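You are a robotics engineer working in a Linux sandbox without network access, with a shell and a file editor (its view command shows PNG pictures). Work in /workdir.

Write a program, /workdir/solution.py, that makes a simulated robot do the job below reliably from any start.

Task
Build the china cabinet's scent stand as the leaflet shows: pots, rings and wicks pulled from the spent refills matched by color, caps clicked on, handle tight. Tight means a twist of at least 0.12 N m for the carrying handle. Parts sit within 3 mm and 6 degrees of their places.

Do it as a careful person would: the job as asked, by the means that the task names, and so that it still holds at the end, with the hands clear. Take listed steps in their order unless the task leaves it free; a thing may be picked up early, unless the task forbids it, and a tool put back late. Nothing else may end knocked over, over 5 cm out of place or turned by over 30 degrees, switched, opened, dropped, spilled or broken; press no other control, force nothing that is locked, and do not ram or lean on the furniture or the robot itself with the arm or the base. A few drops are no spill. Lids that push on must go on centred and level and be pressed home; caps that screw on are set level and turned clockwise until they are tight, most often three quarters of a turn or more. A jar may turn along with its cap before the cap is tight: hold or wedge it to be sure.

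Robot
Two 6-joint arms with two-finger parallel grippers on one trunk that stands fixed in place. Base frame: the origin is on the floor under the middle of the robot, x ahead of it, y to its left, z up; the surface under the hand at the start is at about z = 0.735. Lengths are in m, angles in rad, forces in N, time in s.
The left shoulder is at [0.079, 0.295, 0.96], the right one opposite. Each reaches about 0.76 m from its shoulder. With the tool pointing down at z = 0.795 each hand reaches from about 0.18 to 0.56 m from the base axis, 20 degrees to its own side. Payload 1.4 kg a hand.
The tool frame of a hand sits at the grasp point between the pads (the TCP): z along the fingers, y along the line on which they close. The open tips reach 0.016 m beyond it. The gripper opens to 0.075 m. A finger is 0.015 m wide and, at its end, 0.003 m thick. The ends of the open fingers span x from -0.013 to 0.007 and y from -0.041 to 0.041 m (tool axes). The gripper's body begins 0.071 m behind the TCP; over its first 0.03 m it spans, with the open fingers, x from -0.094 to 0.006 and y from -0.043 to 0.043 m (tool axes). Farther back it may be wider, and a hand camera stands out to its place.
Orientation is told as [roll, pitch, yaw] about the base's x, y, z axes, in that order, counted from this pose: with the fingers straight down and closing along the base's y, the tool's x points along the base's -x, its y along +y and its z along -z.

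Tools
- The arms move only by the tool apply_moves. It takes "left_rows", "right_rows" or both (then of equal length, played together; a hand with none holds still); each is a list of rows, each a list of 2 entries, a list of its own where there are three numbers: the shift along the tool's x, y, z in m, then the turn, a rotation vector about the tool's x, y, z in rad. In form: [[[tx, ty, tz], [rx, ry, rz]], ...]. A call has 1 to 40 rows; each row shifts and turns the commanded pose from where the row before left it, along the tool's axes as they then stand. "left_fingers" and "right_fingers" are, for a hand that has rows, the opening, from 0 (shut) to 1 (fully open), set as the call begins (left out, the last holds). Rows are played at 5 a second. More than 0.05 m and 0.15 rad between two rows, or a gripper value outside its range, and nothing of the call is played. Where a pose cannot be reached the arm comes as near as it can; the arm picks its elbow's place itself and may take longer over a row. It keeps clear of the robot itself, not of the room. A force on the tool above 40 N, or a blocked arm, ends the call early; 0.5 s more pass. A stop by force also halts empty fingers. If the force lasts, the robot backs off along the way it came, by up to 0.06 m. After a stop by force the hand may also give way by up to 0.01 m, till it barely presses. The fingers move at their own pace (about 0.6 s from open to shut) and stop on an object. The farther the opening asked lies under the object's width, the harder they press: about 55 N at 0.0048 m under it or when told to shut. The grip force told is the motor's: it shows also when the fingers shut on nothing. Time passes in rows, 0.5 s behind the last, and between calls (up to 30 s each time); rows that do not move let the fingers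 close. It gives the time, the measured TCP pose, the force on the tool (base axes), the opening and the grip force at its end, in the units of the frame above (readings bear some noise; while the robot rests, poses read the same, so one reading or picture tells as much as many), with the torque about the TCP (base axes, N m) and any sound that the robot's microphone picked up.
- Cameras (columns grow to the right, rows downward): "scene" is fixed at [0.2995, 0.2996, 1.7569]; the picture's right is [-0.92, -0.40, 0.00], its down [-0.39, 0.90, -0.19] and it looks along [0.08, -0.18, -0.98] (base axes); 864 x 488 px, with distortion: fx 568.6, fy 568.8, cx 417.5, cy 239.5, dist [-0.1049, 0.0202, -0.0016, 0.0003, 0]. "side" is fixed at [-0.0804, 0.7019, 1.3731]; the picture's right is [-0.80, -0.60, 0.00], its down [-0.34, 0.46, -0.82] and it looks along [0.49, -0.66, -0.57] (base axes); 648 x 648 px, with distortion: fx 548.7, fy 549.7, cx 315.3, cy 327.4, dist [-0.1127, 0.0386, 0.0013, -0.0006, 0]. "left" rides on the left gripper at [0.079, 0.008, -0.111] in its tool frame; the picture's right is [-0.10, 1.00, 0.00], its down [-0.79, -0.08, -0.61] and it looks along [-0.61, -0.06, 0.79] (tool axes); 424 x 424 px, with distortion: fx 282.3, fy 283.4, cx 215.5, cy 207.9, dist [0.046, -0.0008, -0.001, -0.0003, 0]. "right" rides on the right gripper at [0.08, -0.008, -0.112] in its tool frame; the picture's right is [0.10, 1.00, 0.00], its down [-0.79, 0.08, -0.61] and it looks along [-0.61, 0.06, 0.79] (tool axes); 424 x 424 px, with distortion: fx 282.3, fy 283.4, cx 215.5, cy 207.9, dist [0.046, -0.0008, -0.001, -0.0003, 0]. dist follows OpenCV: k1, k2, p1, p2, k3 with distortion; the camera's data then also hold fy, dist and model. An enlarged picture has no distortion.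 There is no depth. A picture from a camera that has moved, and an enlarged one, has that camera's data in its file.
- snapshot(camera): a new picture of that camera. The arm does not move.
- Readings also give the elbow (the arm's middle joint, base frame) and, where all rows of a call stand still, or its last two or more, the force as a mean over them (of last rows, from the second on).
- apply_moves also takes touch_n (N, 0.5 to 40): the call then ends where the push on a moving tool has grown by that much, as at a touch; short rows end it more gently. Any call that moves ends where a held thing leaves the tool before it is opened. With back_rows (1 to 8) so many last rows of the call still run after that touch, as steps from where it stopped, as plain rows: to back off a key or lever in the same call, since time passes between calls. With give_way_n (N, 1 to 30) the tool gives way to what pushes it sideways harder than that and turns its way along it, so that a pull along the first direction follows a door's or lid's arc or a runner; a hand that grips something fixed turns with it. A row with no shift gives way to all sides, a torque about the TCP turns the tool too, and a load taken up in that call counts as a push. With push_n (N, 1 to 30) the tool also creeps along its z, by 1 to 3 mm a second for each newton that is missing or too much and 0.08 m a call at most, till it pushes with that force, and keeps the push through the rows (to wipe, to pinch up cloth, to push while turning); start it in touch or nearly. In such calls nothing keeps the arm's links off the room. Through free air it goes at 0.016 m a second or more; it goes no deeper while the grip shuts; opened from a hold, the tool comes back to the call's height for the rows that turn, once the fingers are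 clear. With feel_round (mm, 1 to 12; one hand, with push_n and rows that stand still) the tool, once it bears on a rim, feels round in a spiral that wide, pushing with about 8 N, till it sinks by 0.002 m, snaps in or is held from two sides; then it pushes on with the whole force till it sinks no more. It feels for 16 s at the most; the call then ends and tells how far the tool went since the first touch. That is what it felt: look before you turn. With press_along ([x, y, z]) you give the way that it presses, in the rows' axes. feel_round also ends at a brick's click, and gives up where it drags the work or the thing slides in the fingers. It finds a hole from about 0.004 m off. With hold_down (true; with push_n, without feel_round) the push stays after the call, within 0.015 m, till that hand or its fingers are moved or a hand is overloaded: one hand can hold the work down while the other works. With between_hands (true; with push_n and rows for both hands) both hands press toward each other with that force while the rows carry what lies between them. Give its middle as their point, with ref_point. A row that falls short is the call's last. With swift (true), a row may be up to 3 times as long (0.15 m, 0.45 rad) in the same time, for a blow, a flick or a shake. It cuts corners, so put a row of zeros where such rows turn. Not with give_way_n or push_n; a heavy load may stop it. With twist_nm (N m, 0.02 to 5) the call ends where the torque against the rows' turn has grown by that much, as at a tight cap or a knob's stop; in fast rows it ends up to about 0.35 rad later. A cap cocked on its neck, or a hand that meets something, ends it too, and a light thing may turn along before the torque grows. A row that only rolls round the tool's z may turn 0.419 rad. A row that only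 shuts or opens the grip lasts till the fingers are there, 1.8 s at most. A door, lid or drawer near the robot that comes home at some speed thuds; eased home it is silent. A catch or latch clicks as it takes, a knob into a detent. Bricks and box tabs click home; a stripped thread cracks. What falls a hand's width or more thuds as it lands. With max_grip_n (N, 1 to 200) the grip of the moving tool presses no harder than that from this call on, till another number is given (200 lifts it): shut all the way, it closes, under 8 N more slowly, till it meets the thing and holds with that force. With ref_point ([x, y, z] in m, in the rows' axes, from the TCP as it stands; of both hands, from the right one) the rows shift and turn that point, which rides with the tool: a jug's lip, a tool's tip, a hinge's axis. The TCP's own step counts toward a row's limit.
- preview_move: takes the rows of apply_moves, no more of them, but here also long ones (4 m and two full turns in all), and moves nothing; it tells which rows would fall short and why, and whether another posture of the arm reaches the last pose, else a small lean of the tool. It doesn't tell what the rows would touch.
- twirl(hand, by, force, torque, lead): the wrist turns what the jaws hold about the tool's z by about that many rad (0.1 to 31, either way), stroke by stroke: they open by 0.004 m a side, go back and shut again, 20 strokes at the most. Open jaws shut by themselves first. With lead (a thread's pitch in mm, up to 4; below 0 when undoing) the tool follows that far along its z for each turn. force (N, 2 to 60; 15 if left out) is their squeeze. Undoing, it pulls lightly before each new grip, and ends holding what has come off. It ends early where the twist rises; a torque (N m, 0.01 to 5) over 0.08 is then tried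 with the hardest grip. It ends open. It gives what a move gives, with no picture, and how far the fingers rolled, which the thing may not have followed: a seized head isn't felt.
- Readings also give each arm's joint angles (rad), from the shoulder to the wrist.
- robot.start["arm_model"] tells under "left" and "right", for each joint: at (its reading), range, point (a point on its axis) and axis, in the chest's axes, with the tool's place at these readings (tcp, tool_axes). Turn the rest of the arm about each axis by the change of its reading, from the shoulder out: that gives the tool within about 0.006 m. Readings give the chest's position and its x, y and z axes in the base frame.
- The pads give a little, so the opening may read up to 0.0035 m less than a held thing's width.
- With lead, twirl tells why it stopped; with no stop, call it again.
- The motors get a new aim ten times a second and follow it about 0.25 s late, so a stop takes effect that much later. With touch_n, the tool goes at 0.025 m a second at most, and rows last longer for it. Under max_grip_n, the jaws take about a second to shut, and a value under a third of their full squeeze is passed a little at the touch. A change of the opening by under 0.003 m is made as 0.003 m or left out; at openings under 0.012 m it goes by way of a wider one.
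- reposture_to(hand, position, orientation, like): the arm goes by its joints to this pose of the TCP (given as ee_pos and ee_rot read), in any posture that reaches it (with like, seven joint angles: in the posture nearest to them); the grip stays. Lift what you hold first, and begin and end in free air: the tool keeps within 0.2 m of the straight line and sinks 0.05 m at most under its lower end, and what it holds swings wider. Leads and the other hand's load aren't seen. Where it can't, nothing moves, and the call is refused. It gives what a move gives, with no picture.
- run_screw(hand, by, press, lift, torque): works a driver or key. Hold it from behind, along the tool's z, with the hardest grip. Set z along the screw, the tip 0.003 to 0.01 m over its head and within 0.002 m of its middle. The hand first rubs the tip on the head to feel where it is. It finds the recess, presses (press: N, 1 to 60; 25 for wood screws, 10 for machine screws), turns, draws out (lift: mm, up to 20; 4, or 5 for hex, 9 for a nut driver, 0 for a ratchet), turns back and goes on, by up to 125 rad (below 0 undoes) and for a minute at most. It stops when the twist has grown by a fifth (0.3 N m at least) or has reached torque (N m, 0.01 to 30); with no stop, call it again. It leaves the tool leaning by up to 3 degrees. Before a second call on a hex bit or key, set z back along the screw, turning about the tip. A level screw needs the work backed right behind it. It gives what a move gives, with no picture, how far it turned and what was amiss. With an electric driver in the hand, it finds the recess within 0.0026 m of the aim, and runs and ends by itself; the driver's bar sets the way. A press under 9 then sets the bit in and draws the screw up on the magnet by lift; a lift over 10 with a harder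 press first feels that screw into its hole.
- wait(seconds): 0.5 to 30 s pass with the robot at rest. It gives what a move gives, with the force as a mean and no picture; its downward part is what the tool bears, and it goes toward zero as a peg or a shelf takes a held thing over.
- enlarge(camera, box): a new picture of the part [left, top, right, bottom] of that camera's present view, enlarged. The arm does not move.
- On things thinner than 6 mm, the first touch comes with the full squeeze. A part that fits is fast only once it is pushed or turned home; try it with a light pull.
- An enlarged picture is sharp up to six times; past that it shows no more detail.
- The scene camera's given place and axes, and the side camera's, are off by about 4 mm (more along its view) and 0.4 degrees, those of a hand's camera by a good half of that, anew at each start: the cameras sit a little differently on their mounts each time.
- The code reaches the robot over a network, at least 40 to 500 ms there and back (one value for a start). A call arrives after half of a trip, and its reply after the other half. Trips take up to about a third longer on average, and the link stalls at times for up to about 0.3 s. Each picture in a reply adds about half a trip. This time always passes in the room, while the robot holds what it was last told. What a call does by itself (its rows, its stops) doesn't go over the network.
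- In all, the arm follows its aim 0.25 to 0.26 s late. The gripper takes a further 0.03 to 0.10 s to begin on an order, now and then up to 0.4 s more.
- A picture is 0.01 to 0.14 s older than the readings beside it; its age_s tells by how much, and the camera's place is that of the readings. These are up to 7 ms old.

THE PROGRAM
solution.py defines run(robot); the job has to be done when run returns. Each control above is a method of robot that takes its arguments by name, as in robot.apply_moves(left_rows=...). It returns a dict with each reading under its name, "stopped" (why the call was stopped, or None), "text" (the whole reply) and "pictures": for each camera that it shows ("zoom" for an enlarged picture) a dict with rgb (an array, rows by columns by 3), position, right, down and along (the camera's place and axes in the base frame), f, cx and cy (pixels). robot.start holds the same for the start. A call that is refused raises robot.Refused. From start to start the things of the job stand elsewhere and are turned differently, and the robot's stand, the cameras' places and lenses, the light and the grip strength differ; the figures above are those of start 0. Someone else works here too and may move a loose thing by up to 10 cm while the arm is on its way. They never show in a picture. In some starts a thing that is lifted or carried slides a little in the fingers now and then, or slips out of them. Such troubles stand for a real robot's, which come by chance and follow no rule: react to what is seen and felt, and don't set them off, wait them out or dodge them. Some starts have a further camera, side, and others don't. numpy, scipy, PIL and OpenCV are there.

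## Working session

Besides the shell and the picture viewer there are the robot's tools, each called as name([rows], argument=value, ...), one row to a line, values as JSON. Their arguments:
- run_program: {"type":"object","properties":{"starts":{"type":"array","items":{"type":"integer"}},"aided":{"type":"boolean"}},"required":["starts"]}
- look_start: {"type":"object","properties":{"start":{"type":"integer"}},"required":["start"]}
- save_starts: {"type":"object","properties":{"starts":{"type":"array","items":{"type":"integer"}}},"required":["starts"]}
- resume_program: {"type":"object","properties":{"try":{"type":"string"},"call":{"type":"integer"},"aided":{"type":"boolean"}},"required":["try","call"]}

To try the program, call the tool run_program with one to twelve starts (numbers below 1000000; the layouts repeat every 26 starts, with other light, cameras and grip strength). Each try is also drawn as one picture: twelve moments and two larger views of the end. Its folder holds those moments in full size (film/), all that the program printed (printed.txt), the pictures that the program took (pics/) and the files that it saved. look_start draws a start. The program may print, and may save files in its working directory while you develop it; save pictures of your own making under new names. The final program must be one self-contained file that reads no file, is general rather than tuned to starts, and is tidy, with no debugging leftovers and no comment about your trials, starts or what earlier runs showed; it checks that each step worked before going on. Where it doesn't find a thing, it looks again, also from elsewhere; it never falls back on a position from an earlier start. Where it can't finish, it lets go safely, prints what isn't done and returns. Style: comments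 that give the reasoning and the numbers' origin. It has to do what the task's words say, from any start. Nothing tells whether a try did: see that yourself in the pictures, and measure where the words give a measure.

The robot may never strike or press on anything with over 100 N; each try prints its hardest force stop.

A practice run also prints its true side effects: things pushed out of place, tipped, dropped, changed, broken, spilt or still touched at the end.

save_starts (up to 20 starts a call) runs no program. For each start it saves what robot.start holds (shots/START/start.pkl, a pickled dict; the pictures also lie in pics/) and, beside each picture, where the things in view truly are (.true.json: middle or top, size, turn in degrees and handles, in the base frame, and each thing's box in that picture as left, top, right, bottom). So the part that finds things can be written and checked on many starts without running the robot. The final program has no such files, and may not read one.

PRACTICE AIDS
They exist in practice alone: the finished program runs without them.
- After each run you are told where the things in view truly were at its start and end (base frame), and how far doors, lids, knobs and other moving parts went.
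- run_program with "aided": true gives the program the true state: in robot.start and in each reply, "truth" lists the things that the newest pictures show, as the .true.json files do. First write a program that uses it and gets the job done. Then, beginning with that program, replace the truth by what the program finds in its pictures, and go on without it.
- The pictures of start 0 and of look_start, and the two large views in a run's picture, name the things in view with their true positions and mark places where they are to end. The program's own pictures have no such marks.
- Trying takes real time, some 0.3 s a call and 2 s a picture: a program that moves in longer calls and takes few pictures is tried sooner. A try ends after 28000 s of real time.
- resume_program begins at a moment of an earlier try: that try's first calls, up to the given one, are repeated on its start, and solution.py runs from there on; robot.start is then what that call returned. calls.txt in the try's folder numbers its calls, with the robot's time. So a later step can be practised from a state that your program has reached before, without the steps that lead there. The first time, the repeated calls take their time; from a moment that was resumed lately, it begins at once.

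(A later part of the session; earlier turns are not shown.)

```bash
cd /workdir; sed -n 520,1000p solution.py
```

```text
    out = []
    for side in (-1, 1):
        for points, across in ((inner, -side * EYE[1]), (outer, side * EYE[1]), (tip, UP)):
            points = points * [1, side, 1]
            out.append(edge_rows(points, unit(np.gradient(points, axis=0)), across, BRIGHTER))
    return np.vstack(out)


SLOT_PITCH = 30 * DEG
OWN_SKIN = -0.25 * MM, 1.5 * MM  # margin and gap with which a surface does not hide the points on it
RIBS, HOOPS = "ribs", "hoops"  # zones with edges along the axis, and round it


class Solid:
    """A turned part, in mm: its profile as (radius, height) from its foot up; its visible circles
    as (radius, height, direction of the surface's normal in degrees above level); and what it
    looks like, as zones of (weight, map, from height, to height), with a fifth figure for a halo
    that far beside it. `slots` are edges in its wall."""

    def __init__(self, name, profile, circles=(), zones=(), slots=np.zeros((0, 12))):
        self.name, self.slots = name, slots
        self.r, self.z = np.array(profile, float).T * MM
        self.circles = [(r * MM, z * MM, a * DEG) for r, z, a in circles]
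        self.zones, self.height, self.radius = zones, self.z[-1], self.r.max()
        # Points on its skin, about 5 mm apart, and their normals.
        knots = np.c_[np.r_[0, self.r, 0], np.r_[0, self.z, self.height]]
        length = np.r_[0, np.cumsum(norm(np.diff(knots, axis=0)))]
        skin, normals = [], []
        for at in (np.arange(int(length[-1] / 0.0045)) + 0.5) * length[-1] / int(length[-1] / 0.0045):
            i = np.searchsorted(length, at) - 1
            dr, dz = unit(knots[i + 1] - knots[i])
            r, z = knots[i] + (at - length[i]) * np.array([dr, dz])
            e = spokes(int(r * 1200) + 3)
            skin.append(r * e + z * UP)
            normals.append(dz * e - dr * UP)
        self.skin, self.normals = np.vstack(skin), np.vstack(normals)

    def distance(self, points):
        z = points[:, 2]
        beside = np.maximum(norm(points[:, :2]) - np.interp(z, self.z, self.r), 0)
        return np.hypot(beside, z - np.clip(z, 0, self.height))

    def holds(self, points, margin=0.0):
        z = points[..., 2]
        return ((norm(points[..., :2]) < np.interp(z, self.z, self.r) + margin)
                & (z > self.z[0] - margin) & (z < self.height + margin))

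    def hides(self, eye, points, margin=0.0, gap=0.0):
        """Which points the part hides from the eye (all in its own frame)."""
        ray = eye - points
        length, middle = norm(ray), UP * (self.z[0] + self.height) / 2
        nearest = ((middle - points) * ray).sum(1) / length
        size = np.hypot(self.radius, self.height - middle[2]) + margin
        ahead = np.clip(nearest[:, None] + size * np.linspace(-1, 1, 48), gap, length[:, None])
        return self.holds(points[:, None] + unit(ray)[:, None] * ahead[..., None], margin).any(1)

    def shows(self, eye, points):
        """Which points on its own skin the eye sees."""
        return ~self.hides(eye, points, *OWN_SKIN)

    def outline(self, eye, spacing=2 * MM):
        """The two grazing lines of each conical stretch."""
        out, far, toward = [], max(norm(eye[:2]), 1e-6), np.arctan2(eye[1], eye[0])
        for r0, z0, r1, z1 in zip(self.r, self.z, self.r[1:], self.z[1:]):
            length = np.hypot(r1 - r0, z1 - z0)
            slope = (r1 - r0) / max(z1 - z0, 1e-6)
            cosine = (r0 + slope * (eye[2] - z0)) / far
            if abs(cosine) < 1 and length > 0.6 * spacing:
                n = int(round(length / spacing))
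                share = (np.arange(n)[:, None] + 0.5) / n
                for e in (heading(toward + np.arccos(cosine)), heading(toward - np.arccos(cosine))):
                    a, b = r0 * e + z0 * UP, r1 * e + z1 * UP
                    out.append(edge_rows(a + share * (b - a), unit(b - a), e - slope * UP, ANY))
        return out

    def edges(self, eye):
        out = self.outline(eye)
        for r, z, tilt in self.circles:
            e = spokes(max(12, int(r * 2500)))
            points = r * e + z * UP
            facing = (unit(eye - points) * (e * np.cos(tilt) + UP * np.sin(tilt))).sum(1) > 0.1
            out.append(edge_rows(points, cross(UP, e), e, ANY)[facing])
        edges = np.vstack(out + [np.zeros((0, 12))])
        return edges[self.shows(eye, edges[:, :3])]

    def close_edges(self, eye):
        """From close by there are also the slots, and the outline where it runs round the axis."""
        e, out = spokes(48), []
        slopes = unit(np.c_[np.diff(self.z), -np.diff(self.r)])
        for r, z, below, above in zip(self.r[1:], self.z[1:], slopes, slopes[1:]):
            sight = eye - r * e - z * UP
            sight = np.c_[(sight * e).sum(1), sight[:, 2]]
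            if below[1] < above[1] < 0.9:
                out.append(edge_rows(r * e + z * UP, cross(UP, e), e, ANY)[(sight @ below) * (sight @ above) < 0])
        edges = np.vstack(out + [np.zeros((0, 12))])
        facing = (unit(eye - self.slots[:, :3]) * cross(self.slots[:, 3:6], self.slots[:, 6:9])).sum(1) > 0.12
        return np.vstack([self.edges(eye), edges[self.shows(eye, edges[:, :3])], self.slots[facing]])

    def coloured(self, eye):
        """What shows of the zone that has the part's hue, be it only a sliver."""
        heights = [zone[2:] for zone in self.zones if zone[1] == TINTED] + [(0, 0)]
        skin = self.skin[(self.skin[:, 2] > heights[0][0] * MM) & (self.skin[:, 2] < heights[0][1] * MM)]
        return skin[self.shows(eye, skin)]

    def marks(self, eye):
        facing = (unit(eye - self.skin) * self.normals).sum(1) > 0.3
        facing[facing] = self.shows(eye, self.skin[facing])
        around = unit(cross(UP, self.skin))
        groups = [(3, None, self.edges(eye))]
        for weight, layer, low, high, *beside in self.zones:
            zone = (self.skin[:, 2] >= low * MM) & (self.skin[:, 2] <= high * MM)
            if beside:
                halo = (self.skin + beside[0] * MM * self.normals)[zone][::3]
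                groups.append((weight, layer, halo[~self.hides(eye, 2 * halo - eye, 0.7 * beside[0] * MM)]))
                continue
            zone &= facing
            points, rising = self.skin[zone], cross(self.normals[zone], around[zone])
            if layer in (RIBS, HOOPS):
                lines = (rising, around[zone]) if layer == RIBS else (around[zone], rising)
                layer, points = None, edge_rows(points, *lines, ANY)
            groups.append((weight, layer, points))
        return groups

    def close_marks(self, eye):
        """From close by, against any background, only edges and hue can be trusted."""
        return [(3, None, self.close_edges(eye))] + [group for group in self.marks(eye) if group[1] == TINTED]


def cap_slots():
    """Three staggered rows of 12, each half as wide as their pitch; (radius, height) of both ends in mm."""
    out, rows = [], [((15.75, 10.65), (15.75, 17.55)), ((15.75, 19.6), (15.55, 26.5)), ((15.3, 28.55), (13.45, 34.5))]
    for row, (low, high) in enumerate(rows):
        for first in (np.arange(12) + row / 2) * SLOT_PITCH:
            corners = np.array([r * heading(first + share * SLOT_PITCH) + z * UP
                                for (r, z), share in ((low, 0), (low, 0.5), (high, 0.5), (high, 0))]) * MM
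            normal = unit(cross(corners[1] - corners[0], corners[3] - corners[0]))
            for a, b in zip(corners, np.roll(corners, -1, 0)):
                out.append(edge_rows(a + np.outer((0.3, 0.7), b - a), unit(b - a), cross(normal, unit(b - a)), ANY))
    return np.vstack(out)


POT = Solid("pot", [(19, 0), (19, 8), (20.2, 12), (21.3, 17), (21.6, 27), (21.4, 36), (20.5, 42.2), (17.1, 51.3),
             (12.45, 51.31), (12.45, 60.3)],
            [(19, 0, 0), (19, 8.1, 0), (20.5, 42.2, 0), (17.1, 51.3, 60), (12.45, 51.3, 40), (12.45, 60.3, 90),
             (7.5, 60.3, 90)], [(1, TINTED, 9, 41), (2, WHITE, 43, 61), (-1, BUSY, 43, 52)])
FLASK = [(18.5, 0), (20.7, 3), (20.7, 30), (19.3, 36), (16, 41), (12, 45), (9.6, 49), (9.6, 61)]
FLASK_ZONES = [(1, GLASS, 0, 45), (-1, WHITE, 0, 45), (1, WHITE, 60.9, 61.1)]
BOTTLE = Solid("empty refill", FLASK, [(9.6, 61, 90), (3.7, 61, 90)], FLASK_ZONES)
REFILL = Solid("refill", FLASK + [(3.5, 61.01), (3.5, 85)], [(9.6, 61, 90), (3.5, 85, 90)],
               FLASK_ZONES + [(2, TINTED, 63, 86)])
WICK = Solid("wick", [(3.5, 0), (3.5, 80)], [(3.5, 80, 90), (3.5, 0, 0)], [(2, TINTED, 57, 81), (1, WHITE, 0, 53)])
STUD = Solid("stud", [(11.5, 0), (11.5, 2), (2.5, 2.01), (2.5, 15)])
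# The chrome parts mirror the room: they are bright and busy, and the ground beside them is calm.
CAP = Solid("cap", [(16.4, 0), (16.4, 2), (15.7, 4), (15.6, 24), (15.2, 28.5), (13.4, 34.5), (10.1, 38.5), (6, 41.2),
                    (1, 42)], [(16.4, 0, 0), (13.85, 0, -90)],
            [(3, BUSY, 0, 42), (1.5, WHITE, 0, 42), (2, RIBS, 11, 35), (-1, HOOPS, 3, 9), (1, HOOPS, 36, 41),
             (-2, BUSY, 0, 42, 8), (2, DARK, 0, 42, 5)], cap_slots())
HANDLE = Solid("handle", [(11, 0), (11, 2.5), (8.5, 8), (7, 13), (5.5, 25), (4.2, 45), (5, 60), (5.9, 86), (4, 92.5),
                          (6.5, 98), (13, 104), (14.3, 108), (14.3, 120), (12, 125), (6.5, 129), (1, 130)],
               [(11, 0, 0)], [(3, BUSY, 112, 130), (4, WHITE, 112, 130), (1, RIBS, 118, 128), (-2, BUSY, 0, 130, 8),
                              (-2, DARK, 100, 130, 5)])


# ------------------------------------------------------------------ clearances
# The room is a cloud of surface points; a hand is a few convex pieces.

BEVELS = unit([d for d in np.ndindex(3, 3, 3) if d != (1, 1, 1)] - np.ones(3))


class Convex:
    """The hull of corners given in mm, as a set of bounding planes."""

    def __init__(self, corners):
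        self.corners = np.array(corners, float) * MM
        facets = np.unique(ConvexHull(self.corners).equations[:, :3].round(3), axis=0)
        self.normals = np.vstack([unit(facets), BEVELS])
        self.extent = (self.corners @ self.normals.T).max(0)
        # Points on its skin, about 1 cm apart, for when it is the obstacle.
        grid = np.stack(np.meshgrid(*[np.linspace(a, b, int((b - a) / 0.01) + 2) for a, b in
                                      zip(self.corners.min(0), self.corners.max(0))]), -1).reshape(-1, 3)
        self.skin = np.vstack([self.corners, grid[np.abs(self.distance(grid) + 0.002) < 0.005]])

    def distance(self, points):
        """Never more than the true distance; negative inside."""
        return (points @ self.normals.T - self.extent).max(-1)

    def hides(self, eye, points, margin):
        """Which lines from the eye to the points pass through it."""
        slope, room = (points - eye) @ self.normals.T + 1e-12, self.extent + margin - self.normals @ eye
        cut = room / slope
        return np.where(slope < 0, cut, 0).max(1) < np.minimum(np.where(slope > 0, cut, 1).min(1), 1)


def block(xs, ys, zs):
    return [(x, y, z) for x in xs for y in ys for z in zs]


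def drum(x, radius, zs):
    return [(x + radius * e[0], radius * e[1], z) for e in spokes(8) for z in zs]


# Tool frame, mm, from the gripper's given sizes and from pictures of it. A finger's y counts outward from its pad.
FINGER = [Convex(block((-6, 6.5), (0, 3.5), [16]) + block((-26, 6.5), (0, 8), [-12])),
          Convex(block((-26, 6.5), (0, 8), [-12]) + block((-50, 6.5), (0, 20), [-42])),
          Convex(block((-50, 6.5), (0, 20), [-42]) + block((-88, 6.5), (0, 27), (-58, -71)))]
HOUSING = [Convex(block((-94, 6.5), (-46, 46), (-68, -88))),
           Convex(drum(-44, 33, (-88, -198)) + block([-90], (-20, 20), (-88, -112))),
           Convex(block((-15, 80), (-12, 12), (-119, -132))),
           Convex(block((73, 101), (-20, 20), (-105, -136)))]
FINGER_CORNERS = np.unique(np.vstack([c.corners for c in FINGER]), axis=0)
HOUSING_CORNERS = np.vstack([c.corners for c in HOUSING])
LINK_RADIUS = 0.042
DECK = Convex(block((-150, 165), (-435, 435), (700, 828)))  # the robot's own, triangulated in two cameras


def whole_hand(finger, housing, opening):
    finger = finger + [0, opening / 2, 0]
    return np.vstack([finger, finger * [1, -1, 1], housing])


def finger_gaps(points, opening):
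    """Distances from points in the tool frame to the fingers."""
    folded = np.c_[points[:, 0], np.abs(points[:, 1]) - opening / 2, points[:, 2]]
    return np.concatenate([c.distance(folded) for c in FINGER])


def link_points(base, q):
    """Points along the upper arm, the forearm, the wrist and the wrist's motor."""
    _, points, axes = forward(base, q)
    knots = np.vstack([points[1:5], points[4] - 0.065 * axes[4]])
    return np.vstack([np.linspace(a, b, n) for a, b, n in zip(knots, knots[1:], (8, 8, 3, 3))])


class Thing:
    """A part; its frame has its origin at the foot and z along its axis."""

    def __init__(self, solid, pose, colour=None):
        self.solid, self.pose, self.colour = solid, pose, colour
        self.home, self.away = None, False  # where a refill has to stand again, and whether it was taken from there
        self.perched = False  # on the stand, but not home

    def __str__(self):
        return f"{self.colour or ''} {self.solid.name}".strip()

    @property
    def middle(self):
        return self.pose(UP * self.solid.height / 2)

    @property
    def upright(self):
        return self.pose.z[2] > 0.9

    def looks(self, any_way):
        """What to look for, as (solid, upright). Caps roll about; the rest stands unless it has fallen."""
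        may_lie = any_way or self.solid is CAP or self.away or self.pose and not self.upright
        return [(self.solid, True)] * (self.solid is not WICK) + [(self.solid, False)] * bool(may_lie)

    def found_at(self, pose):
        """A spin about its own axis can't be seen; as long as the thing stands, it is taken to last."""
        if self.pose and self.upright and pose.z[2] > 0.9:
            pose = Pose(pose.p, swing(self.pose.z, pose.z) @ self.pose.R)
        self.pose = pose
        if self.upright and not self.away:
            self.home = Pose(pose.p, swing(pose.z, UP) @ pose.R)


class Room:
    """What is known of the table and of how far the work has got."""

    def __init__(self):
        self.stand = self.mat = self.leaflet = None
        self.loose, self.built = [], []  # things on the table, and on the stand
        self.turns, self.tight = 0.0, False  # of the handle
        self.shunned = []  # poses of the tool that have led to a setback
        # Things whose place is not known; at first, all that the leaflet lists.
        self.missing = [Thing(solid, None, colour) for solid in (POT, REFILL) for colour in HUES]
        self.missing += [Thing(solid, None) for solid in (CAP, CAP, CAP, CAP, HANDLE)]

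    @property
    def things(self):
        return self.loose + self.built

    def placed(self, solid, colour=None):
        return next((t for t in self.built if t.solid is solid and t.colour == colour), None)

    def move_stand(self, pose):
        for thing in self.built:
            thing.pose = pose @ self.stand.inv() @ thing.pose
        self.stand = pose

    def ring(self, colour):
        return self.stand @ Pose(np.r_[RING_CORNERS[colour], 0] * RING_OUT)

    def ground(self, points, margin=0.0):
        """Height of the table, the mat or the rings under the points."""
        def over(pose, half):
            return (np.abs(pose.inv()(points)[..., :2]) < half + margin).all(-1)

        return np.where(over(self.stand, PLATE_HALF), PLATE_Z + RING_TOP,
                        np.where(over(self.mat, MAT_HALF), MAT_Z, TABLE_Z))


class Space:
    """What one arm has to keep clear of."""

    FAR = 0.03  # gaps are not told apart beyond this

    def __init__(self, room, arm, without=(), other=True):
        self.room, self.arm = room, arm
        cloud = [t.pose(t.solid.skin) for t in room.things if t not in without]
        cloud += [room.stand(STUD.skin)] + ([room.leaflet(LEAFLET_SKIN)] if room.leaflet else [])
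        self.cloud = np.vstack(cloud + ([arm.other.skin()] if other else []))

    def gap(self, q, tool, opening, load=None, grazing=1):
        """The least distance from the arm, and from a load (solid, pose in the tool), to anything.
        The fingers' height over the ground counts `grazing` times."""
        local = tool.inv()(self.cloud)
        near = local[(np.abs(local - [0, 0, -0.09]) < [0.135, opening / 2 + 0.075, 0.135]).all(1)]
        corners = tool(whole_hand(FINGER_CORNERS, HOUSING_CORNERS, opening))
        links = link_points(self.arm.base, q)
        own, links = np.vstack([links[:8], self.arm.base - np.outer((0.04, 0.08, 0.12), UP)]), links[5:]
        high = self.cloud[self.cloud[:, 2] > links[:, 2].min() - LINK_RADIUS - self.FAR]
        gaps = [finger_gaps(near, opening)] + [c.distance(near) for c in HOUSING]
        heights = corners[:, 2] - self.room.ground(corners, 0.005)
        heights[:2 * len(FINGER_CORNERS)] *= grazing
        gaps += [heights, DECK.distance(corners), cdist(corners, own) - LINK_RADIUS,
                 cdist(links, high) - LINK_RADIUS, links[:, 2] - PLATE_Z - LINK_RADIUS]
        if load:
            solid, held = load
            skin = (tool @ held)(solid.skin[::3])
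            gaps += [solid.distance(held.inv()(local)), skin[:, 2] - self.room.ground(skin, 0.005), DECK.distance(skin)]
        return min(g.min(initial=self.FAR) for g in gaps)

    def route(self, start, goal, opening, load):
        """A clear way between two postures, as joint angles close together: the straight one,
        else one that swings up or in at either end. None if there is none."""
        def gap(q):
            return self.gap(q, self.arm.true_at(q), opening, load)

        ends = [min(gap(q) - MM, 0.02) for q in (start, goal)]
        chance = np.random.default_rng(0)
        for draw in range(150):  # ever wider detours, up to 0.45 rad of the shoulder
            size = min(0.12 * draw, 0.45)
            detour = size * (np.array([0, -0.9, 0.3, 0.2, 0, 0])
                             + chance.normal(size=(2, 6)) * min(draw / 12, 1) * [0.5, 0.5, 0.8, 0.8, 0.4, 0.4])
            knots = np.clip([start, start + detour[0], goal + detour[1], goal], Q_LOW, Q_HIGH)
            knots[0] = start
            for _ in range(2):  # cut the corners, as the arm will
                inner = np.stack([0.8 * knots[:-1] + 0.2 * knots[1:], 0.2 * knots[:-1] + 0.8 * knots[1:]], 1)
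                knots = np.vstack([start, inner.reshape(-1, 6), goal])
            travelled = np.r_[0, np.cumsum(np.abs(np.diff(knots, axis=0)) @ JOINT_SWEEP + 1e-9)]
            at = np.linspace(0, travelled[-1], int(travelled[-1] / 0.02) + 2)
            way = np.stack([np.interp(at, travelled, column) for column in knots.T], 1)
            # The gap asked for grows from what the ends have to 2 cm; at need 1 cm will do.
            wanted = np.minimum(ends[0] + 0.12 * at, ends[1] + 0.12 * at[::-1]).clip(max=0.02 if draw < 80 else 0.01)
            if all(gap(way[i]) >= wanted[i] for i in chance.permutation(len(way))):
                return way
        return None


# ------------------------------------------------------------------- the arms

FULL_OPENING = 0.075
# What the readings miss, as 16 numbers: six joint offsets, the sag of four joints (rad per
# N m of their load), a shift of the whole arm, and a turn of the camera on its mount. Their
# spreads add up to the 2 to 6 degrees that the hand is told to be off; each picture narrows them.
ERROR_MEAN = np.r_[np.zeros(6), 0.0005, 0.003, 0.002, 0.0005, np.zeros(6)]
ERROR_SPREAD = np.r_[np.array([1, 1, 1.2, 2.5, 2.5, 3]) * DEG, 0.0007, 0.0012, 0.002, 0.0015,
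                     [8 * MM] * 3, [0.25 * DEG] * 3]
UNEXPLAINED = spreads(0.7 * MM, 0.15 * DEG)  # what that model leaves over
LINK_WEIGHTS = np.array([15, 10, 5, 4, 7.0])  # N; rough ones do, the sag figures take up their scale
STIFFNESS = np.array([80, 80, 80, 10, 10, 10.0])  # N m per rad: a joint's torque over its lag behind the command


class Trouble(Exception):
    """A step did not go as planned."""


def ask(robot, control, **arguments):
    try:
        return getattr(robot, control)(**arguments)
    except robot.Refused as refusal:
        raise Trouble(f"{control} was refused: {refusal}") from refusal


def picture(robot, camera, box=None, pose=None):
    """A new view of a camera, enlarged to the box if there is one."""
    if box is None:
        return View(ask(robot, "snapshot", camera=camera)["pictures"][camera], pose)
    return View(ask(robot, "enlarge", camera=camera, box=box)["pictures"]["zoom"], pose)


class Arm:
    """One arm: its readings, where it truly is, and its moves. Poses are true ones unless
    they are called `read` or `aim` (the commanded pose)."""

    def __init__(self, robot, name):
        self.robot, self.name, self.other = robot, name, None
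        self.side = 1 if name == "left" else -1
        self.base = np.array(robot.start["arm_model"][name]["point"][0]) * [1, 1, 0] + robot.start["chest position"]
        # Out to its own side: clear of the other arm and of the scene camera's view.
        self.rest = np.array([1.0 * self.side, -0.25, 2.1, 1.2, 0, 0])
        self.errors, self.covariance = ERROR_MEAN.copy(), np.diag(ERROR_SPREAD ** 2)
        self.local = np.zeros(6)  # what the last picture showed beyond those errors
        self.thing = self.held = self.errand = None  # what it holds, that thing's pose in the tool, and what for
        self.setbacks = 0  # since it took that thing
        self.heard = ""  # sounds during its own moves
        self.grey = None  # the mat as its camera shows it
        self.take(robot.start)
        self.aim = self.read
        self.wide = View(robot.start["pictures"][name])
        self.mount = self.read.inv() @ self.wide.pose

    def take(self, reply):
        name, sign = self.name, -self.side
        self.read = Pose(reply[name + "_ee_pos"],
                         Rotation.from_euler("xyz", reply[name + "_ee_rot"]).as_matrix() @ FINGERS_DOWN)
        j = reply[name + "_joint angles"]  # seven are told, of which the third never moves
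        self.q = np.array([sign * j[0], j[1], j[3], j[4], sign * (j[5] - np.pi / 2), sign * j[6]])
        self.width = reply[name + "_width"]

    def call(self, control, **arguments):
        reply = ask(self.robot, control, **arguments)
        self.take(reply)
        self.other.take(reply)
        self.heard += " ".join(line for line in reply["text"].splitlines() if line.startswith("heard"))
        return reply

    # ---- where the hand truly is

    def loads(self, q):
        """The torque of the arm's weight on each joint."""
        tool, points, axes = forward(self.base, q)
        centres = np.vstack([(points[1:4] + points[2:5]) / 2, points[4], points[4] + 0.07 * tool.z])
        beyond = np.triu(np.ones((4, 5))) * LINK_WEIGHTS
        moments = beyond @ centres - beyond.sum(1)[:, None] * points[1:5]
        return (cross(moments, -UP) * axes[1:5]).sum(1)

    def joint_errors(self, q):
        return self.errors[:6] + np.r_[0, self.errors[6:10] * self.loads(q), 0]

    def true_at(self, q):
        return forward(self.base + self.errors[10:13], q + self.joint_errors(q))[0]

    @property
    def modelled(self):
        return self.read.moved(self.true_at(self.q).since(forward(self.base, self.q)[0]), self.read.p)

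    @property
    def pose(self):
        pose = self.modelled
        return pose.moved(self.local, pose.p)

    @property
    def camera(self):
        """The camera in the tool frame."""
        return Pose(R=turn(self.errors[13:])) @ self.mount

    @property
    def load(self):
        return self.thing and (self.thing.solid, self.held)

    @property
    def parked(self):
        return np.abs(self.q - self.rest)[:3].max() < 0.15

    @property
    def lost(self):
        return self.thing is not None and self.width < 0.002

    def joints_for(self, target, reserve=0.0):
        """Joint readings at which the hand truly is at the target, or None."""
        q = inverse(self.base + self.errors[10:13], target)
        if q[2] < FOREARM_BEND + 1.01 * LEAST_BEND or (q < Q_LOW - 0.2).any() or (q > Q_HIGH + 0.2).any():
            return None
        q = q - self.joint_errors(q)
        return q if (q >= Q_LOW + reserve).all() and (q <= Q_HIGH - reserve).all() else None

    def skin(self):
        """Points on the arm and its load."""
        tool = self.pose
```

```bash
cd /workdir; cat src/e_sight.py
```

```text
# ---------------------------------------------------------------------- sight

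AREA = np.array([[0.17, -0.55], [0.97, 0.65]])  # the part of the table that is searched
REACH = 0.76  # of an arm from its shoulder, as given
YAWS = np.arange(0, 360, 15) * DEG
ON_GROUND = spreads([0.01, 0.01, 1e-5], [1e-5, 1e-5, 0.1])
# The height on a part's axis of what catches the eye (mouth, collar, knob, colour), standing and lying.
EYE_CATCHERS = {POT: (0.06, 0.025), REFILL: (0.061, 0.066), BOTTLE: (0.061, 0.055), HANDLE: (0.12, 0.114),
                CAP: (0.035, 0.021), WICK: (0.08, 0.068)}
LIKELY = 0.58  # parts rate 0.65 to 0.95 from above, other things up to 0.6
Match = namedtuple("Match", "score pose look spot")


def from_above(view, closer=()):
    """A view redrawn at 1 mm a pixel as if its camera looked straight down; the enlarged
    pictures in `closer` add detail. Each has its own exposure, which is evened out."""
    eye, size = view.pose.p, np.round((AREA[1] - AREA[0]) / MM).astype(int)
    grid = lattice(*(AREA[1, i] - np.arange(size[i]) * MM for i in (0, 1)), [MAT_Z]).reshape(*size, 3)
    coarse, seen = view.sample(view.pixel(grid), view.rgb), view.inside(grid, 1)
    rgb = np.where(seen[..., None], coarse, np.median(view.rgb, (0, 1)).astype(np.uint8))
    for tile in closer:
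        within = tile.inside(grid, 1) & seen
        fine = tile.sample(tile.pixel(grid), tile.rgb)[within]
        rgb[within] = np.clip(fine * (coarse[within].mean(0) / fine.mean(0)), 0, 255)
    cy, cx = (AREA[1] - eye[:2]) / MM
    f = (eye[2] - MAT_Z) / MM
    return View(dict(rgb=rgb, position=eye, right=-EYE[1], down=-EYE[0], along=-UP, f=f, cx=cx, cy=cy))


def grey_of(view, points):
    """The median colour at points of which most are on the bare mat."""
    return np.median(view.sample(view.pixel(points[view.inside(points)])[None])[0], 0)


def lying(solid, point, yaw, at):
    """The pose of a part on its side, with height `at` of its axis over a point on the ground."""
    R = turn(UP * yaw) @ turn([0, np.pi / 2, 0])
    return Pose(point + UP * solid.radius - R[:, 2] * at, R)


def ring_shift(view, stand, pivot):
    """First guess for a hand not yet calibrated: the turn about the camera that best lays
    the rings of the model on their colours. 40 px are 8 degrees."""
    shifts = lattice(span(40, 2.0), span(40, 2.0))
    blurred, score = cv2.GaussianBlur(view.smooth, (0, 0), 2.5), 0
    for colour, corner in RING_CORNERS.items():
        hue = np.clip(blurred @ HUES[colour].astype(np.float32), 0, 40)
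        for radius, sign in ((0.022, 1), (0.010, -1)):
            uv = view.pixel(stand(np.r_[corner, 0] * RING_OUT + radius * spokes(16) + 0.005 * UP))
            score = score + sign * view.sample(uv[None] + shifts[:, None], hue).sum(1)
    rotation = cross(unit(stand.p - view.pose.p), view.ray(view.pixel(stand.p) + shifts[np.argmax(score)]))
    return np.r_[cross(rotation, pivot - view.pose.p), rotation]


class Eyes:
    """Finds the things in the room, and the hands among them."""

    def __init__(self, robot, room, arms):
        self.robot, self.room, self.arms = robot, room, arms
        self.latest = None  # the clues of the last close look

    # ---- the whole table

    def overview(self):
        """The scene camera's view from above, made of enlarged tiles of about 1 mm a pixel that overlap by 6 %."""
        wide = picture(self.robot, "scene")
        uv = wide.pixel(lattice(*(np.arange(*AREA[:, i], 0.02) for i in (0, 1)), [MAT_Z]))
        limit = np.array([wide.width, wide.height])
        tile = limit * min(1, 1.1 * wide.f[0] * MM / wide.depth(UP * MAT_Z + [0.45, 0, 0]))
        low, high = np.maximum(uv.min(0), 0), np.minimum(uv.max(0), limit)
        counts = np.ceil((high - low - 0.06 * tile) / (0.94 * tile)).astype(int)
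        corners = lattice(*(np.linspace(low[i], high[i] - tile[i], counts[i]) for i in (0, 1))).clip(0, limit - tile)
        corners = [c for c in corners if ((uv > c) & (uv < c + tile)).all(1).mean() > 0.03]
        tiles = [picture(self.robot, "scene", [int(v) for v in (*c, *(c + tile))]) for c in corners]
        return from_above(wide, tiles)

    def find_fixtures(self, top):
        """The stand by its four rings, the mat round it, and the leaflet behind."""
        room = self.room
        clues = Clues(top, grey_of(top, lattice(np.arange(0.28, 0.58, 0.01), span(0.33, 0.01), [MAT_Z])), 4)

        def find(what, marks, edges, middle, yaws, half):
            shifts = lattice(span(half[0], 0.006), span(half[1], 0.006), [0])
            score, pose = clues.search(marks, [Pose(middle).spun(yaw) for yaw in yaws * DEG], shifts)
            fit = Fit(top, edges, pose, ON_GROUND, (6, 4, 3, 2))
            if score < 0.45 or fit.share < 0.35:
                raise Trouble(f"the {what} is not to be seen")
            return fit.pose

        # The stand is sought wherever both hands can work on it, the leaflet on the table beyond that.
        room.stand = find("stand", stand_marks, stand_edges, [0.45, 0, PLATE_Z], np.arange(0, 360, 6), (0.2, 0.3))
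        room.mat = find("mat", mat_marks, mat_edges, flat(room.stand.p) + UP * MAT_Z, span(10, 1), (0.1, 0.2))
        room.leaflet = find("leaflet", leaflet_marks, leaflet_edges, [0.74, 0, TABLE_Z], span(40, 2), (0.18, 0.35))

    def mat_grey(self, view):
        """The median colour of the mat; most of it is bare."""
        return grey_of(view, self.room.mat(lattice(span(0.14, 0.01), span(0.38, 0.01), [0])))

    def known(self, plate):
        """Clouds of points on all that is no missing part; of the stand, the plate or only the stud."""
        room, end, rise = self.room, 1.05 * LEAFLET_HALF * EYE[1], 1.4 * LEAFLET_RISE  # with its title and its prop
        return [room.stand(lattice(*[[-PLATE_HALF, PLATE_HALF]] * 2, [0]) if plate else STUD.skin),
                room.leaflet([end - 0.005 * EYE[0], -end - 0.005 * EYE[0], rise + end, rise - end]),
                *(t.pose(t.solid.skin) for t in room.things)]

    def spots(self, clues):
        """Pixels that catch the eye, on the table and within the arms' reach."""
        catchy, spots = np.maximum(blur(clues.maps[BUSY], 6), 0.6 * blur(clues.maps[TINTED], 2.5)), []
        while catchy.max() > 0.45:
            v, u = np.unravel_index(catchy.argmax(), catchy.shape)
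            cv2.circle(catchy, (int(u), int(v)), 22, 0, -1)
            spots.append((u, v))
        points = [clues.view.on_plane(uv, MAT_Z) for uv in spots]
        return [uv for uv, point in zip(spots, points) if self.room.mat.inv()(point)[0] > TABLE_EDGE
                and any(norm(flat(point - arm.base)) < REACH for arm in self.arms)]

    def match(self, clues, solid, uv, upright):
        """How well a standing or lying part explains a spot, and its pose."""
        at = EYE_CATCHERS[solid][not upright]
        point = clues.view.on_plane(uv, MAT_Z + (at if upright else solid.radius))
        point[2] = min(self.room.ground(point, 4 * MM), PLATE_Z + RING_TOP * (not upright))
        poses = [Pose(point)] if upright else [lying(solid, point, yaw, at) for yaw in YAWS]
        score, pose = clues.search(solid.marks, poses, lattice(span(0.012, 0.002), span(0.012, 0.002), [0]))
        return score * clues.view.inside(pose(solid.skin)).mean(), pose

    def find_parts(self, top, on_stand=False):
        """Looks for what is missing. Look-alikes are sought together, the easiest first, and
        then shared out by shape, by hue, and by where each was last."""
        room = self.room
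        note('top', self, top)
        clues = Clues(top, self.mat_grey(top), 1)
        spots = self.spots(clues)
        for kinds in ([POT], [REFILL, BOTTLE], [CAP, HANDLE], list(EYE_CATCHERS)):
            any_way = WICK in kinds  # the last round is for all that is still missing, however it lies
            wanted = [t for t in room.missing if t.solid in kinds]
            # Where something else stood that no hand has touched, that is what stands there.
            others = [t.pose(t.solid.skin) for t in room.missing if t.solid not in kinds and t.pose and not t.away]
            known = [top.outline(cloud) for cloud in self.known(not on_stand) + others]
            looks = {t: t.looks(any_way) for t in wanted}
            matches = []
            for uv in spots:
                for solid, upright in product(kinds, (True, False)):
                    if any((solid, upright) in looks[t] for t in wanted) and not within(known, uv):
                        # A lying cap passes for a standing one, too; that saves trying every turn at every spot.
                        if upright or solid is not CAP or matches[-1].score > 0.5:
                            matches.append(Match(*self.match(clues, solid, uv, upright), (solid, upright), uv))
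            matches.sort(key=lambda match: -match.score)
            rows = []  # for each object, its best match as each wanted thing
            for score, pose, (solid, _), uv in matches:
                pixels = uv, top.pixel(pose(UP * EYE_CATCHERS[solid][1]))
                if score > LIKELY and not any(within(known, pixel) for pixel in pixels):
                    note('found', solid, score, pose)
                    known.append(top.outline(pose(solid.skin)))
                    own = [m for m in matches if m.spot == uv or within(known[-1:], m.spot)]
                    none = Match(0, pose, None, uv)
                    rows.append([next((m for m in own if m.look in looks[t]), none) for t in wanted])
            if rows:
                merits = [[m.score + self.tint(clues, t.solid, m.pose, t.colour)
                           - (0.3 * norm(m.pose.p - t.pose.p) if t.pose else 0) for t, m in zip(wanted, row)]
                          for row in rows]
                for i, k in zip(*linear_sum_assignment(merits, maximize=True)):
                    if rows[i][k].score > LIKELY - 0.15:
                        wanted[k].found_at(rows[i][k].pose)
                        room.missing.remove(wanted[k])
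                        room.loose.append(wanted[k])

    @staticmethod
    def tint(clues, solid, pose, colour):
        """How strongly a part's coloured zone shows a hue: about 1 in plain view."""
        points = pose(solid.coloured(pose.inv()(clues.view.pose.p)))
        if not len(points):
            return 0
        chroma = clues.view.sample(clues.view.pixel(points)[None], clues.chroma)[0].mean(0)
        return min(norm(chroma) / 0.3, 1) * (unit(chroma) @ HUES[colour])

    # ---- close looks

    def unhidden(self, arm, but=None):
        """A test for Fit: which points neither a hand nor any other part hides."""
        parts = [(t.solid, t.pose, t in self.room.built) for t in self.room.things if t is not but]
        parts += [(a.thing.solid, a.pose @ a.held, False) for a in self.arms if a.thing and a.thing is not but]

        def shown(view, points):
            hidden = np.zeros(len(points), bool)
            for hand in self.arms:
                if hand is arm or but and hand.thing is but:
                    hidden |= hand.hides(view, points)
            for solid, pose, landmark in parts:
                margin, gap = OWN_SKIN if landmark else (MM, 0)
                hidden |= solid.hides(pose.inv()(view.pose.p), pose.inv()(points), margin, gap)
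            return ~hidden

        return shown

    def stand_model(self, eye):
        """The edges of the stand and of the pots that sit in it."""
        pots = [self.room.stand.inv() @ t.pose for t in self.room.built if t.solid is POT]
        return np.vstack([stand_edges(eye)] + [posed_edges(POT.edges(pot.inv()(eye)), pot) for pot in pots])

    def check_stand(self, top):
        """Follows the stand if it has been shifted or turned."""
        room = self.room

        def fit_from(pose):
            was = room.stand
            room.move_stand(pose)
            fit = Fit(top, self.stand_model, pose, ON_GROUND, (6, 4, 3, 2), shown=self.unhidden(None))
            room.move_stand(was)
            return fit

        fit = fit_from(room.stand)
        if fit.share < 0.5:  # someone may have moved it by up to 10 cm
            poses, shifts = [room.stand.spun(yaw) for yaw in span(np.pi, 4 * DEG)], span(0.12, 0.005)
            _, pose = Clues(top, self.mat_grey(top), 4).search(stand_marks, poses, lattice(shifts, shifts, [0]))
            fit = max(fit, fit_from(pose), key=lambda fit: fit.share)
        note('check', self, fit)
        if fit.share > 0.4 and norm(fit.pose.since(room.stand) * [1, 1, 1, 0, 0, PLATE_HALF]) > 1.5 * MM:
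            room.move_stand(fit.pose)

    def sight_stand(self, arm):
        """Finds the hand from the stand."""
        view = arm.look()
        before = snap(self, arm)
        shown = self.unhidden(arm)
        # The pots have half a millimetre of play, which is several pixels from close by.
        located = arm.locate(view, self.stand_model, self.room.stand, lambda v, p: shown(v, p) & (v.depth(p) > 0.085))
        note('stand', self, arm, view, located, before)
        if located is None:
            raise Trouble("the stand is not where it was")

    def close_look(self, arm, thing, pose, pivot, turns, shifts, spread):
        """Finds a part near a pose: first among turns about the pivot and shifts, then by its edges.
        Gives the share of its edges that were found, and its pose."""
        solid, shown = thing.solid, self.unhidden(arm, thing)
        reach = np.abs(shifts).max() + 4 * MM
        view = arm.look((pose(solid.skin[::5])[:, None] + reach * BEVELS).reshape(-1, 3))
        clues = self.latest = Clues(view, arm.grey, 3)
        twists, spins = np.c_[0 * turns, turns], [0]
        if solid is CAP:  # its slots are the best that a mirror has to show, but their spin is not known
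            spins, about = np.arange(6) * SLOT_PITCH / 6, np.r_[cross(pose.z, pivot - pose.p), pose.z]
            spread = spread + np.outer(about, about) * (5 * DEG) ** 2
        # Of matches that are about as good, the one nearest to what was expected.
        prior = np.linalg.inv(spread)
        distance = ((twists @ prior) * twists).sum(1)[:, None] + ((shifts @ prior[:3, :3]) * shifts).sum(1)
        guesses = []
        for spin, (twist, handicap) in product(spins, zip(twists, 0.015 * np.minimum(distance, 6))):
            scores = clues.rate(solid.close_marks, pose.spun(spin).moved(twist, pivot), shifts, shown)
            k = (scores - handicap).argmax()
            guesses.append((scores[k] - handicap[k], spin, np.r_[shifts[k], twist[3:]]))
        guesses = sorted(guesses, key=lambda guess: -guess[0])[:3 * len(spins)]
        # A mirror's outline is faint, and what it reflects is often taken for it: the handle's size tells no distance.
        fits = [Fit(view, solid.close_edges, pose.spun(spin), spread, (8, 6, 4, 3, 2), pivot, shown, start,
                    ranging=solid is not HANDLE) for _, spin, start in guesses]
        fit = max(fits, key=lambda fit: fit.share - 0.01 * fit.twist @ prior @ fit.twist)
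        note('close', self, arm, view, thing, pose, pivot, turns, shifts, spread, guesses[0][0], fits, fit)
        # A cap is so full of reflections that half of any model's edges find a partner on it.
        found = fit.share + min(guesses[0][0], fit.share + 0.3) > (1.34 if solid is CAP else 1.0)
        return (fit.share, fit.pose) if found else (0, None)

    def inspect(self, arm, thing, tilt=1 * DEG):
        """Looks at a part before the hand goes in. Its pose is then right as the hand has it."""
        eye = (arm.pose @ arm.camera).p
        ahead = unit(thing.middle - eye)
        across = unit(cross(ahead, UP))
        # The scene camera and the hand may each be off by some millimetres; together, by 15 at the most.
        shifts = lattice(span(0.015, 0.0015), span(0.012, 0.0015), span(0.01, 0.01))
        shifts = shifts @ [across, cross(across, ahead), ahead]
        pose, handed = thing.pose, arm.other.thing is thing
        if thing.upright or handed:
            spread = spreads(np.array([6, 6, 4 if handed else 2]) * MM, tilt)
            guesses = [(pose, lattice(*[span(tilt, 6 * DEG)] * 2, [0]), spread)]
        else:  # it may lie level, or be propped on the mat's edge or on its neck; a cap may be the other way round
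            level = span(24, 8)[:, None] * DEG * UP, spreads(np.array([6, 6, 2]) * MM, np.array([3, 3, 12]) * DEG)
            propped = lattice([-18, -9, 9, 18], span(24, 12)) * DEG @ [unit(cross(UP, pose.z)), UP]
            guesses = [(pose, *level), (pose, propped, spreads(np.array([8, 8, 4]) * MM, 12 * DEG))]
            guesses += [(pose.moved(np.r_[ZERO, np.pi * UP], thing.middle), *level)] * (thing.solid is CAP)
        best, found = 0, None
        for pose, turns, spread in guesses:
            if best < 0.68:  # a better fit than that needs no second guess
                share, pose = self.close_look(arm, thing, pose, thing.middle, turns, shifts, spread)
                if share > best + 0.03:
                    best, found = share, pose
        if found is None:
            raise Trouble(f"the {thing} is not where it was")
        thing.found_at(found)

    def check_colour(self, thing):
        """From above, a part's colour may have been hidden. The last close look settles it."""
        if thing.solid in (POT, REFILL):
            colour = max(HUES, key=lambda name: self.tint(self.latest, thing.solid, thing.pose, name))
            twin = next((t for t in self.room.loose if t.solid is thing.solid and t.colour == colour), thing)
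            thing.colour, twin.colour = twin.colour, thing.colour

    def in_hand(self, arm):
        """Finds how the held part sits. The pads leave it free to slide, and to turn about their line."""
        tool = arm.pose
        shifts = lattice(span(0.0075, 0.0015), [0], span(0.0075, 0.0015)) @ tool.R.T
        turns = span(12 * DEG, 2 * DEG)[:, None] * tool.R[:, 1]
        spread = spreads(np.array([2, 0.5, 2]) * MM, np.array([1.5, 3, 1.5]) * DEG, tool.R)
        _, pose = self.close_look(arm, arm.thing, tool @ arm.held, tool.p, turns, shifts, spread)
        if pose is not None:
            arm.held = tool.inv() @ pose
        return pose is not None
```

```bash
cd /workdir; cat src/f_plan.py
```

```text
# ------------------------------------------------------------------- planning

# Where along its axis a part is taken, how wide it is there, and how much wider the fingers open.
GRIPS = {POT: (0.033, 0.043, 0.018), REFILL: (0.083, 0.007, 0.020), WICK: (0.078, 0.007, 0.020),
         BOTTLE: (0.064, 0.019, 0.018), CAP: (0.021, 0.0315, 0.018), HANDLE: (0.114, 0.0286, 0.020)}
BODY_GRIP = (0.024, 0.0414, 0.018)
# How far over its seat a part meets the ring, mouth, neck or stud, and from where it is lined up.
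ENTRY = {POT: (RING_TOP, 0.03), WICK: (0.052, 0.065), REFILL: (0, 0.08), BOTTLE: (0, 0.03), CAP: (0.009, 0.045),
         HANDLE: (0.008, 0.03)}
STAND_OFF = 0.055  # the hand looks from this far before it goes in, and leaves as far
LIFT = 0.04
RAKE_OPENING = 0.013  # the fingers make a groove that a cap stays in
SPINS = np.arange(0, 360, 12) * DEG
LEANS = np.array([0, 10, 20, 27, 33, 39, 45, 52, -12, -25, -40]) * DEG  # beyond 52 the camera meets the table
# Costs: 1 is a gap of 6 mm, or a joint at the end of its range. An extra move of a thing counts as MOVE.
MOVE, NOTHING = 1.5, (np.inf, None)

# One move of a thing: an arm takes it with `grip` (the tool in the thing's frame) and carries
# it until the tool is at `rest`, or to its seat if that is None. `cost` covers all from there on.
Way = namedtuple("Way", "cost arm grip rest")
Jaws = namedtuple("Jaws", "least most opening")


def grip_figures(solid, upright=True):
    """A fallen refill may rest on its top, so it is taken by its body."""
    return GRIPS[solid] if upright or solid not in (REFILL, BOTTLE) else BODY_GRIP


def grip_pose(solid, lean, upright=True):
    """A lean about the closing line keeps the pads flat on the part. On a lying part the hand
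    stays far enough back for the fingertips to clear the ground."""
    grip = Pose(UP * grip_figures(solid, upright)[0], hand_down(0, lean))
    return grip if upright else grip.back(max(0.023 - solid.radius, 0))


def jaws_for(solid, grip):
    """The least and the most that the jaws can have between them, and their opening for that.
    A cap is 15 mm longer across its corners than it is wide."""
    _, least, more = grip_figures(solid, upright=grip.p[2] > 0.7 * solid.height)
    most = least + min(0.03 * abs(grip.R[2, 1]), 0.015)
    return Jaws(least, most, most + more)


def cheapest(options, surcharge, least=0.0):
    """The best of (cost, item) pairs, once a surcharge is added that is slow to work out.
    The search ends when no surcharge above `least` could do better."""
    best = NOTHING
    for cost, item in sorted(options, key=lambda option: option[0]):
        if cost + least >= best[0]:
            break
        more, result = surcharge(item)
        if cost + more < best[0]:
            best = cost + more, result
    return best


def narrowness(gap):
    """The cost of a gap. After a close look the hand is right to 2 mm, so less is ruled out."""
    return np.inf if gap < 2 * MM else 2 * (max(0.013 - gap, 0) / 0.01) ** 2


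def best_tool(space, options, stations, gripping=True):
    """The best of (cost, tool pose) pairs. stations(tool) lists the (tool, opening, load)
    that the hand passes through for it; all have to be within reach and clear."""
    reachable = []
    for cost, tool in options:
        slant = abs(tool.R[2, 1]) * gripping  # fingers that close on a slant roll a lying thing away
        if slant < 0.3 and tool.z[2] < -0.3 and space.arm.joints_for(tool, 0.02) is not None:
            postures = [space.arm.joints_for(station[0], 0.02) for station in stations(tool)]
            if all(q is not None for q in postures):
                # A pose within 35 mm or 20 degrees of one that has failed is tried only for want of a better.
                cost += 2 * sum(norm(tool.since(p) * [1, 1, 1, 0.1, 0.1, 0.1]) < 0.035 for p in space.room.shunned)
                reachable.append((cost + 6 * slant ** 2 + max(map(awkwardness, postures)), (tool, postures)))

    def surcharge(item):
        gap = Space.FAR
        for q, station in zip(item[1], stations(item[0])):
            gap = min(gap, space.gap(q, *station, grazing=4))
            if narrowness(gap) == np.inf:
                break
        return narrowness(gap), item[0]

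    return cheapest(reachable, surcharge, 0.1)


def plan_pick(space, options, opening):
    """The best pose for a grasp, with its way in and the lift."""
    return best_tool(space, options, lambda tool: [(tool.back(d), opening, None) for d in (0, 0.02, STAND_OFF)]
                     + [(tool + UP * LIFT, opening, None)])


def plan_place(space, options, solid, held, hover=0.03):
    """The best pose for letting go, with the way down and the opened hand's way out."""
    width = jaws_for(solid, held.inv()).most
    return best_tool(space, options, lambda tool: [(tool.back(d), width + 0.013, None) for d in (0, 0.02, STAND_OFF)]
                     + [(tool + UP * hover, width, (solid, held))])


def round_axis(pose, grip, spins=SPINS):
    """A grip on a turned part, from every side."""
    return [(0, pose.spun(spin) @ grip) for spin in spins]


class Planner:
    """Works out, backward from its seat, the moves that bring a thing there: it may have
    to be stood up first, and before that to be laid where and how a hand can stand it up."""

    def __init__(self, room, arms, thing, under=()):
        self.room, self.thing, self.solid, self.under = room, thing, thing.solid, under
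        self.spaces = {arm: Space(room, arm, [thing], other=False) for arm in arms}

    def spots(self, arm):
        """Places on the mat that are clear of everything, each with its cost for an arm."""
        others = np.vstack([t.pose(t.solid.skin[::4]) for t in self.room.things if t is not self.thing])
        spots = self.room.mat(lattice(span(0.12, 0.03), span(0.36, 0.03), [0]))
        spots = spots[self.room.ground(spots, 0.03) == MAT_Z]
        clear, far = cdist(spots[:, :2], others[:, :2]).min(1), norm((spots - arm.base)[:, :2])
        costs = 10 * np.maximum(0.08 - clear, 0) + 3 * np.abs(far - 0.42)
        return [(costs[i], tuple(spots[i])) for i in np.flatnonzero((clear > 0.04) & (far < 0.62))]

    def take(self, pose, ways):
        """The best of the ways for the thing at a pose, with the tool's pose for the grasp."""
        spins = SPINS
        if pose.z[2] < 0.9:  # on a lying thing the fingers have to close about level
            spins = np.arctan2(pose.R[2, 1], pose.R[2, 0]) + np.array([-12, 0, 12, 168, 180, 192]) * DEG

        def surcharge(way):
            opening = jaws_for(self.solid, way.grip).opening
            cost, tool = plan_pick(self.spaces[way.arm], round_axis(pose, way.grip, spins), opening)
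            return cost, (way, tool)

        return cheapest([(way.cost, way) for way in ways], surcharge, 0.2)

    def seating(self, seat, grips):
        """The ways to put the thing on its seat, one for each arm and grip that can."""
        ways = []
        for arm in self.spaces:
            space = Space(self.room, arm, [self.thing, *self.under], other=False)
            for cost, grip in grips:
                more, _ = plan_place(space, round_axis(seat, grip), self.solid, grip.inv(), ENTRY[self.solid][1])
                ways.append(Way(cost + more, arm, grip, None))
        return [way for way in ways if way.cost < np.inf]

    def standing(self, later):
        """Ways to stand the thing where one of the later ways can take it. A lying thing is
        taken with the hand leaning one way, and set down with the hand leaning the other."""
        onward = cache(lambda spot: self.take(Pose(spot), later)[0])
        least, ways = min((way.cost for way in later), default=np.inf), []
        for arm, space in self.spaces.items():
            for lean in (10, 27, 42, 52) if self.thing.upright else (46, 52, -40):
                grip = grip_pose(self.solid, lean * DEG, self.thing.upright)

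                def surcharge(spot):
                    cost, tool = plan_place(space, round_axis(Pose(spot), grip), self.solid, grip.inv())
                    return cost + (onward(spot) if tool else 0), tool

                cost, rest = cheapest(self.spots(arm), surcharge, least + 1)
                ways.append(Way(MOVE + cost, arm, grip, rest))
        return [way for way in ways if way.cost < np.inf]

    def laying(self, later):
        """The best way to lay a lying thing where a later way can take it or, failing that, just
        nearer. A cap is so nearly a ball that the jaws hold it at any angle to its axis; that lets
        the arm take it from its own side, at full stretch."""
        solid, height = self.solid, grip_figures(self.solid, False)[0]
        yaw = np.arctan2(*self.thing.pose.z[[1, 0]])
        point = self.thing.pose(UP * height)
        pose = lying(solid, point - UP * solid.radius, yaw, height)
        least = min((way.cost for way in later), default=0)
        onward = cache(lambda spot, i: min(self.take(lying(solid, spot, YAWS[i], height), later)[0] - least, 5))
        grasps, clearing = [], max(0.0215 - solid.radius, 0)  # the tips reach 16 mm beyond the grasp point
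        for (arm, space), askew in product(self.spaces.items(), YAWS if solid is CAP else (0, np.pi)):
            tools = [(100 * more, Pose(point, hand_down(yaw + askew, lean * DEG)).back(clearing + more))
                     for lean in (10, 24, 32, 38, 43, 47, 50) for more in (0, 0.004)]
            cost, tool = plan_pick(space, tools, jaws_for(solid, pose.inv() @ tools[0][1]).opening)
            grasps.append((cost + 2 * min(abs(np.sin(askew)), 0.6), (arm, tool)))  # square on, the hold is surest

        def surcharge(grasp):
            arm, tool = grasp
            grip = pose.inv() @ tool

            def there(place):
                spot, i = place
                rest = lying(solid, spot, YAWS[i], height) @ grip
                cost = plan_place(self.spaces[arm], [(0, rest)], solid, grip.inv())[0]
                if cost < np.inf:  # it may come to lie a little askew
                    cost += np.mean([onward(spot, k % len(YAWS)) for k in (i - 1, i, i + 1)])
                return cost, rest

            places = [(cost, (spot, i)) for cost, spot in self.spots(arm) for i in range(len(YAWS))]
            cost, rest = cheapest(places, there, 1.5)
            return MOVE + least + cost, (Way(cost, arm, grip, rest), tool)

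        return cheapest(grasps, surcharge, MOVE + least + 2.5)

    def raking(self):
        """For a lying thing that is too far to grip: an arm, the pose in which its fingers lie
        over the thing with their tips behind it, and the stroke that draws it nearer. Rolled
        to the side, the hand can lie flatter and so reaches up to 5 cm farther."""
        middle, skin, plans = self.thing.middle, self.thing.pose(self.solid.skin), []
        for arm, space in self.spaces.items():
            out, options = unit(flat(middle - arm.base)), []
            behind = min(((skin - middle) @ out).max(), 0.022)
            for lean, roll, more in product(range(42, 73, 5), (0, 45, -45, 90, -90), (0.006, 0, -0.005)):
                axes = hand_down(np.arctan2(out[1], out[0]), lean * DEG)
                tool = Pose(middle + (behind + more) * out + UP * 0.04, axes).spun(roll * DEG).back(0.016)
                for _ in range(6):  # down until it touches
                    tool = tool + UP * -finger_gaps(tool.inv()(skin), RAKE_OPENING).min()
                options.append((lean / 20 - 200 * more, tool))
            stroke = -0.04 * out
            path = ZERO, stroke, UP * 0.025, stroke + UP * 0.025
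            cost, tool = best_tool(space, options, lambda tool: [(tool + p, RAKE_OPENING, None) for p in path], False)
            plans.append((cost, tool and (arm, tool, stroke)))
        return min(plans, key=lambda plan: plan[0])[1]

    def first_move(self, seat, leans):
        """The way and the grasp to begin with; None if there is none. `leans` lists (cost, lean) for the seat."""
        def seating(upright):
            return self.seating(seat, [(cost, grip_pose(self.solid, lean, upright)) for cost, lean in leans])

        # A refill can only be pulled apart when it is held by its wick, so a fallen one is stood up first.
        ways = seating(self.thing.upright) if self.thing.upright or self.solid is not REFILL else []
        best, least = self.take(self.thing.pose, ways), min((way.cost for way in ways), default=0)
        if best[0] > least + MOVE + 1 and self.solid is not WICK:
            ways = self.standing(seating(True))
            best = min(best, self.take(self.thing.pose, ways), key=lambda option: option[0])
            if best[0] > min((way.cost for way in ways), default=0) + MOVE + 2 and not self.thing.upright:
                best = min(best, self.laying(ways), key=lambda option: option[0])
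        return best[1]
```

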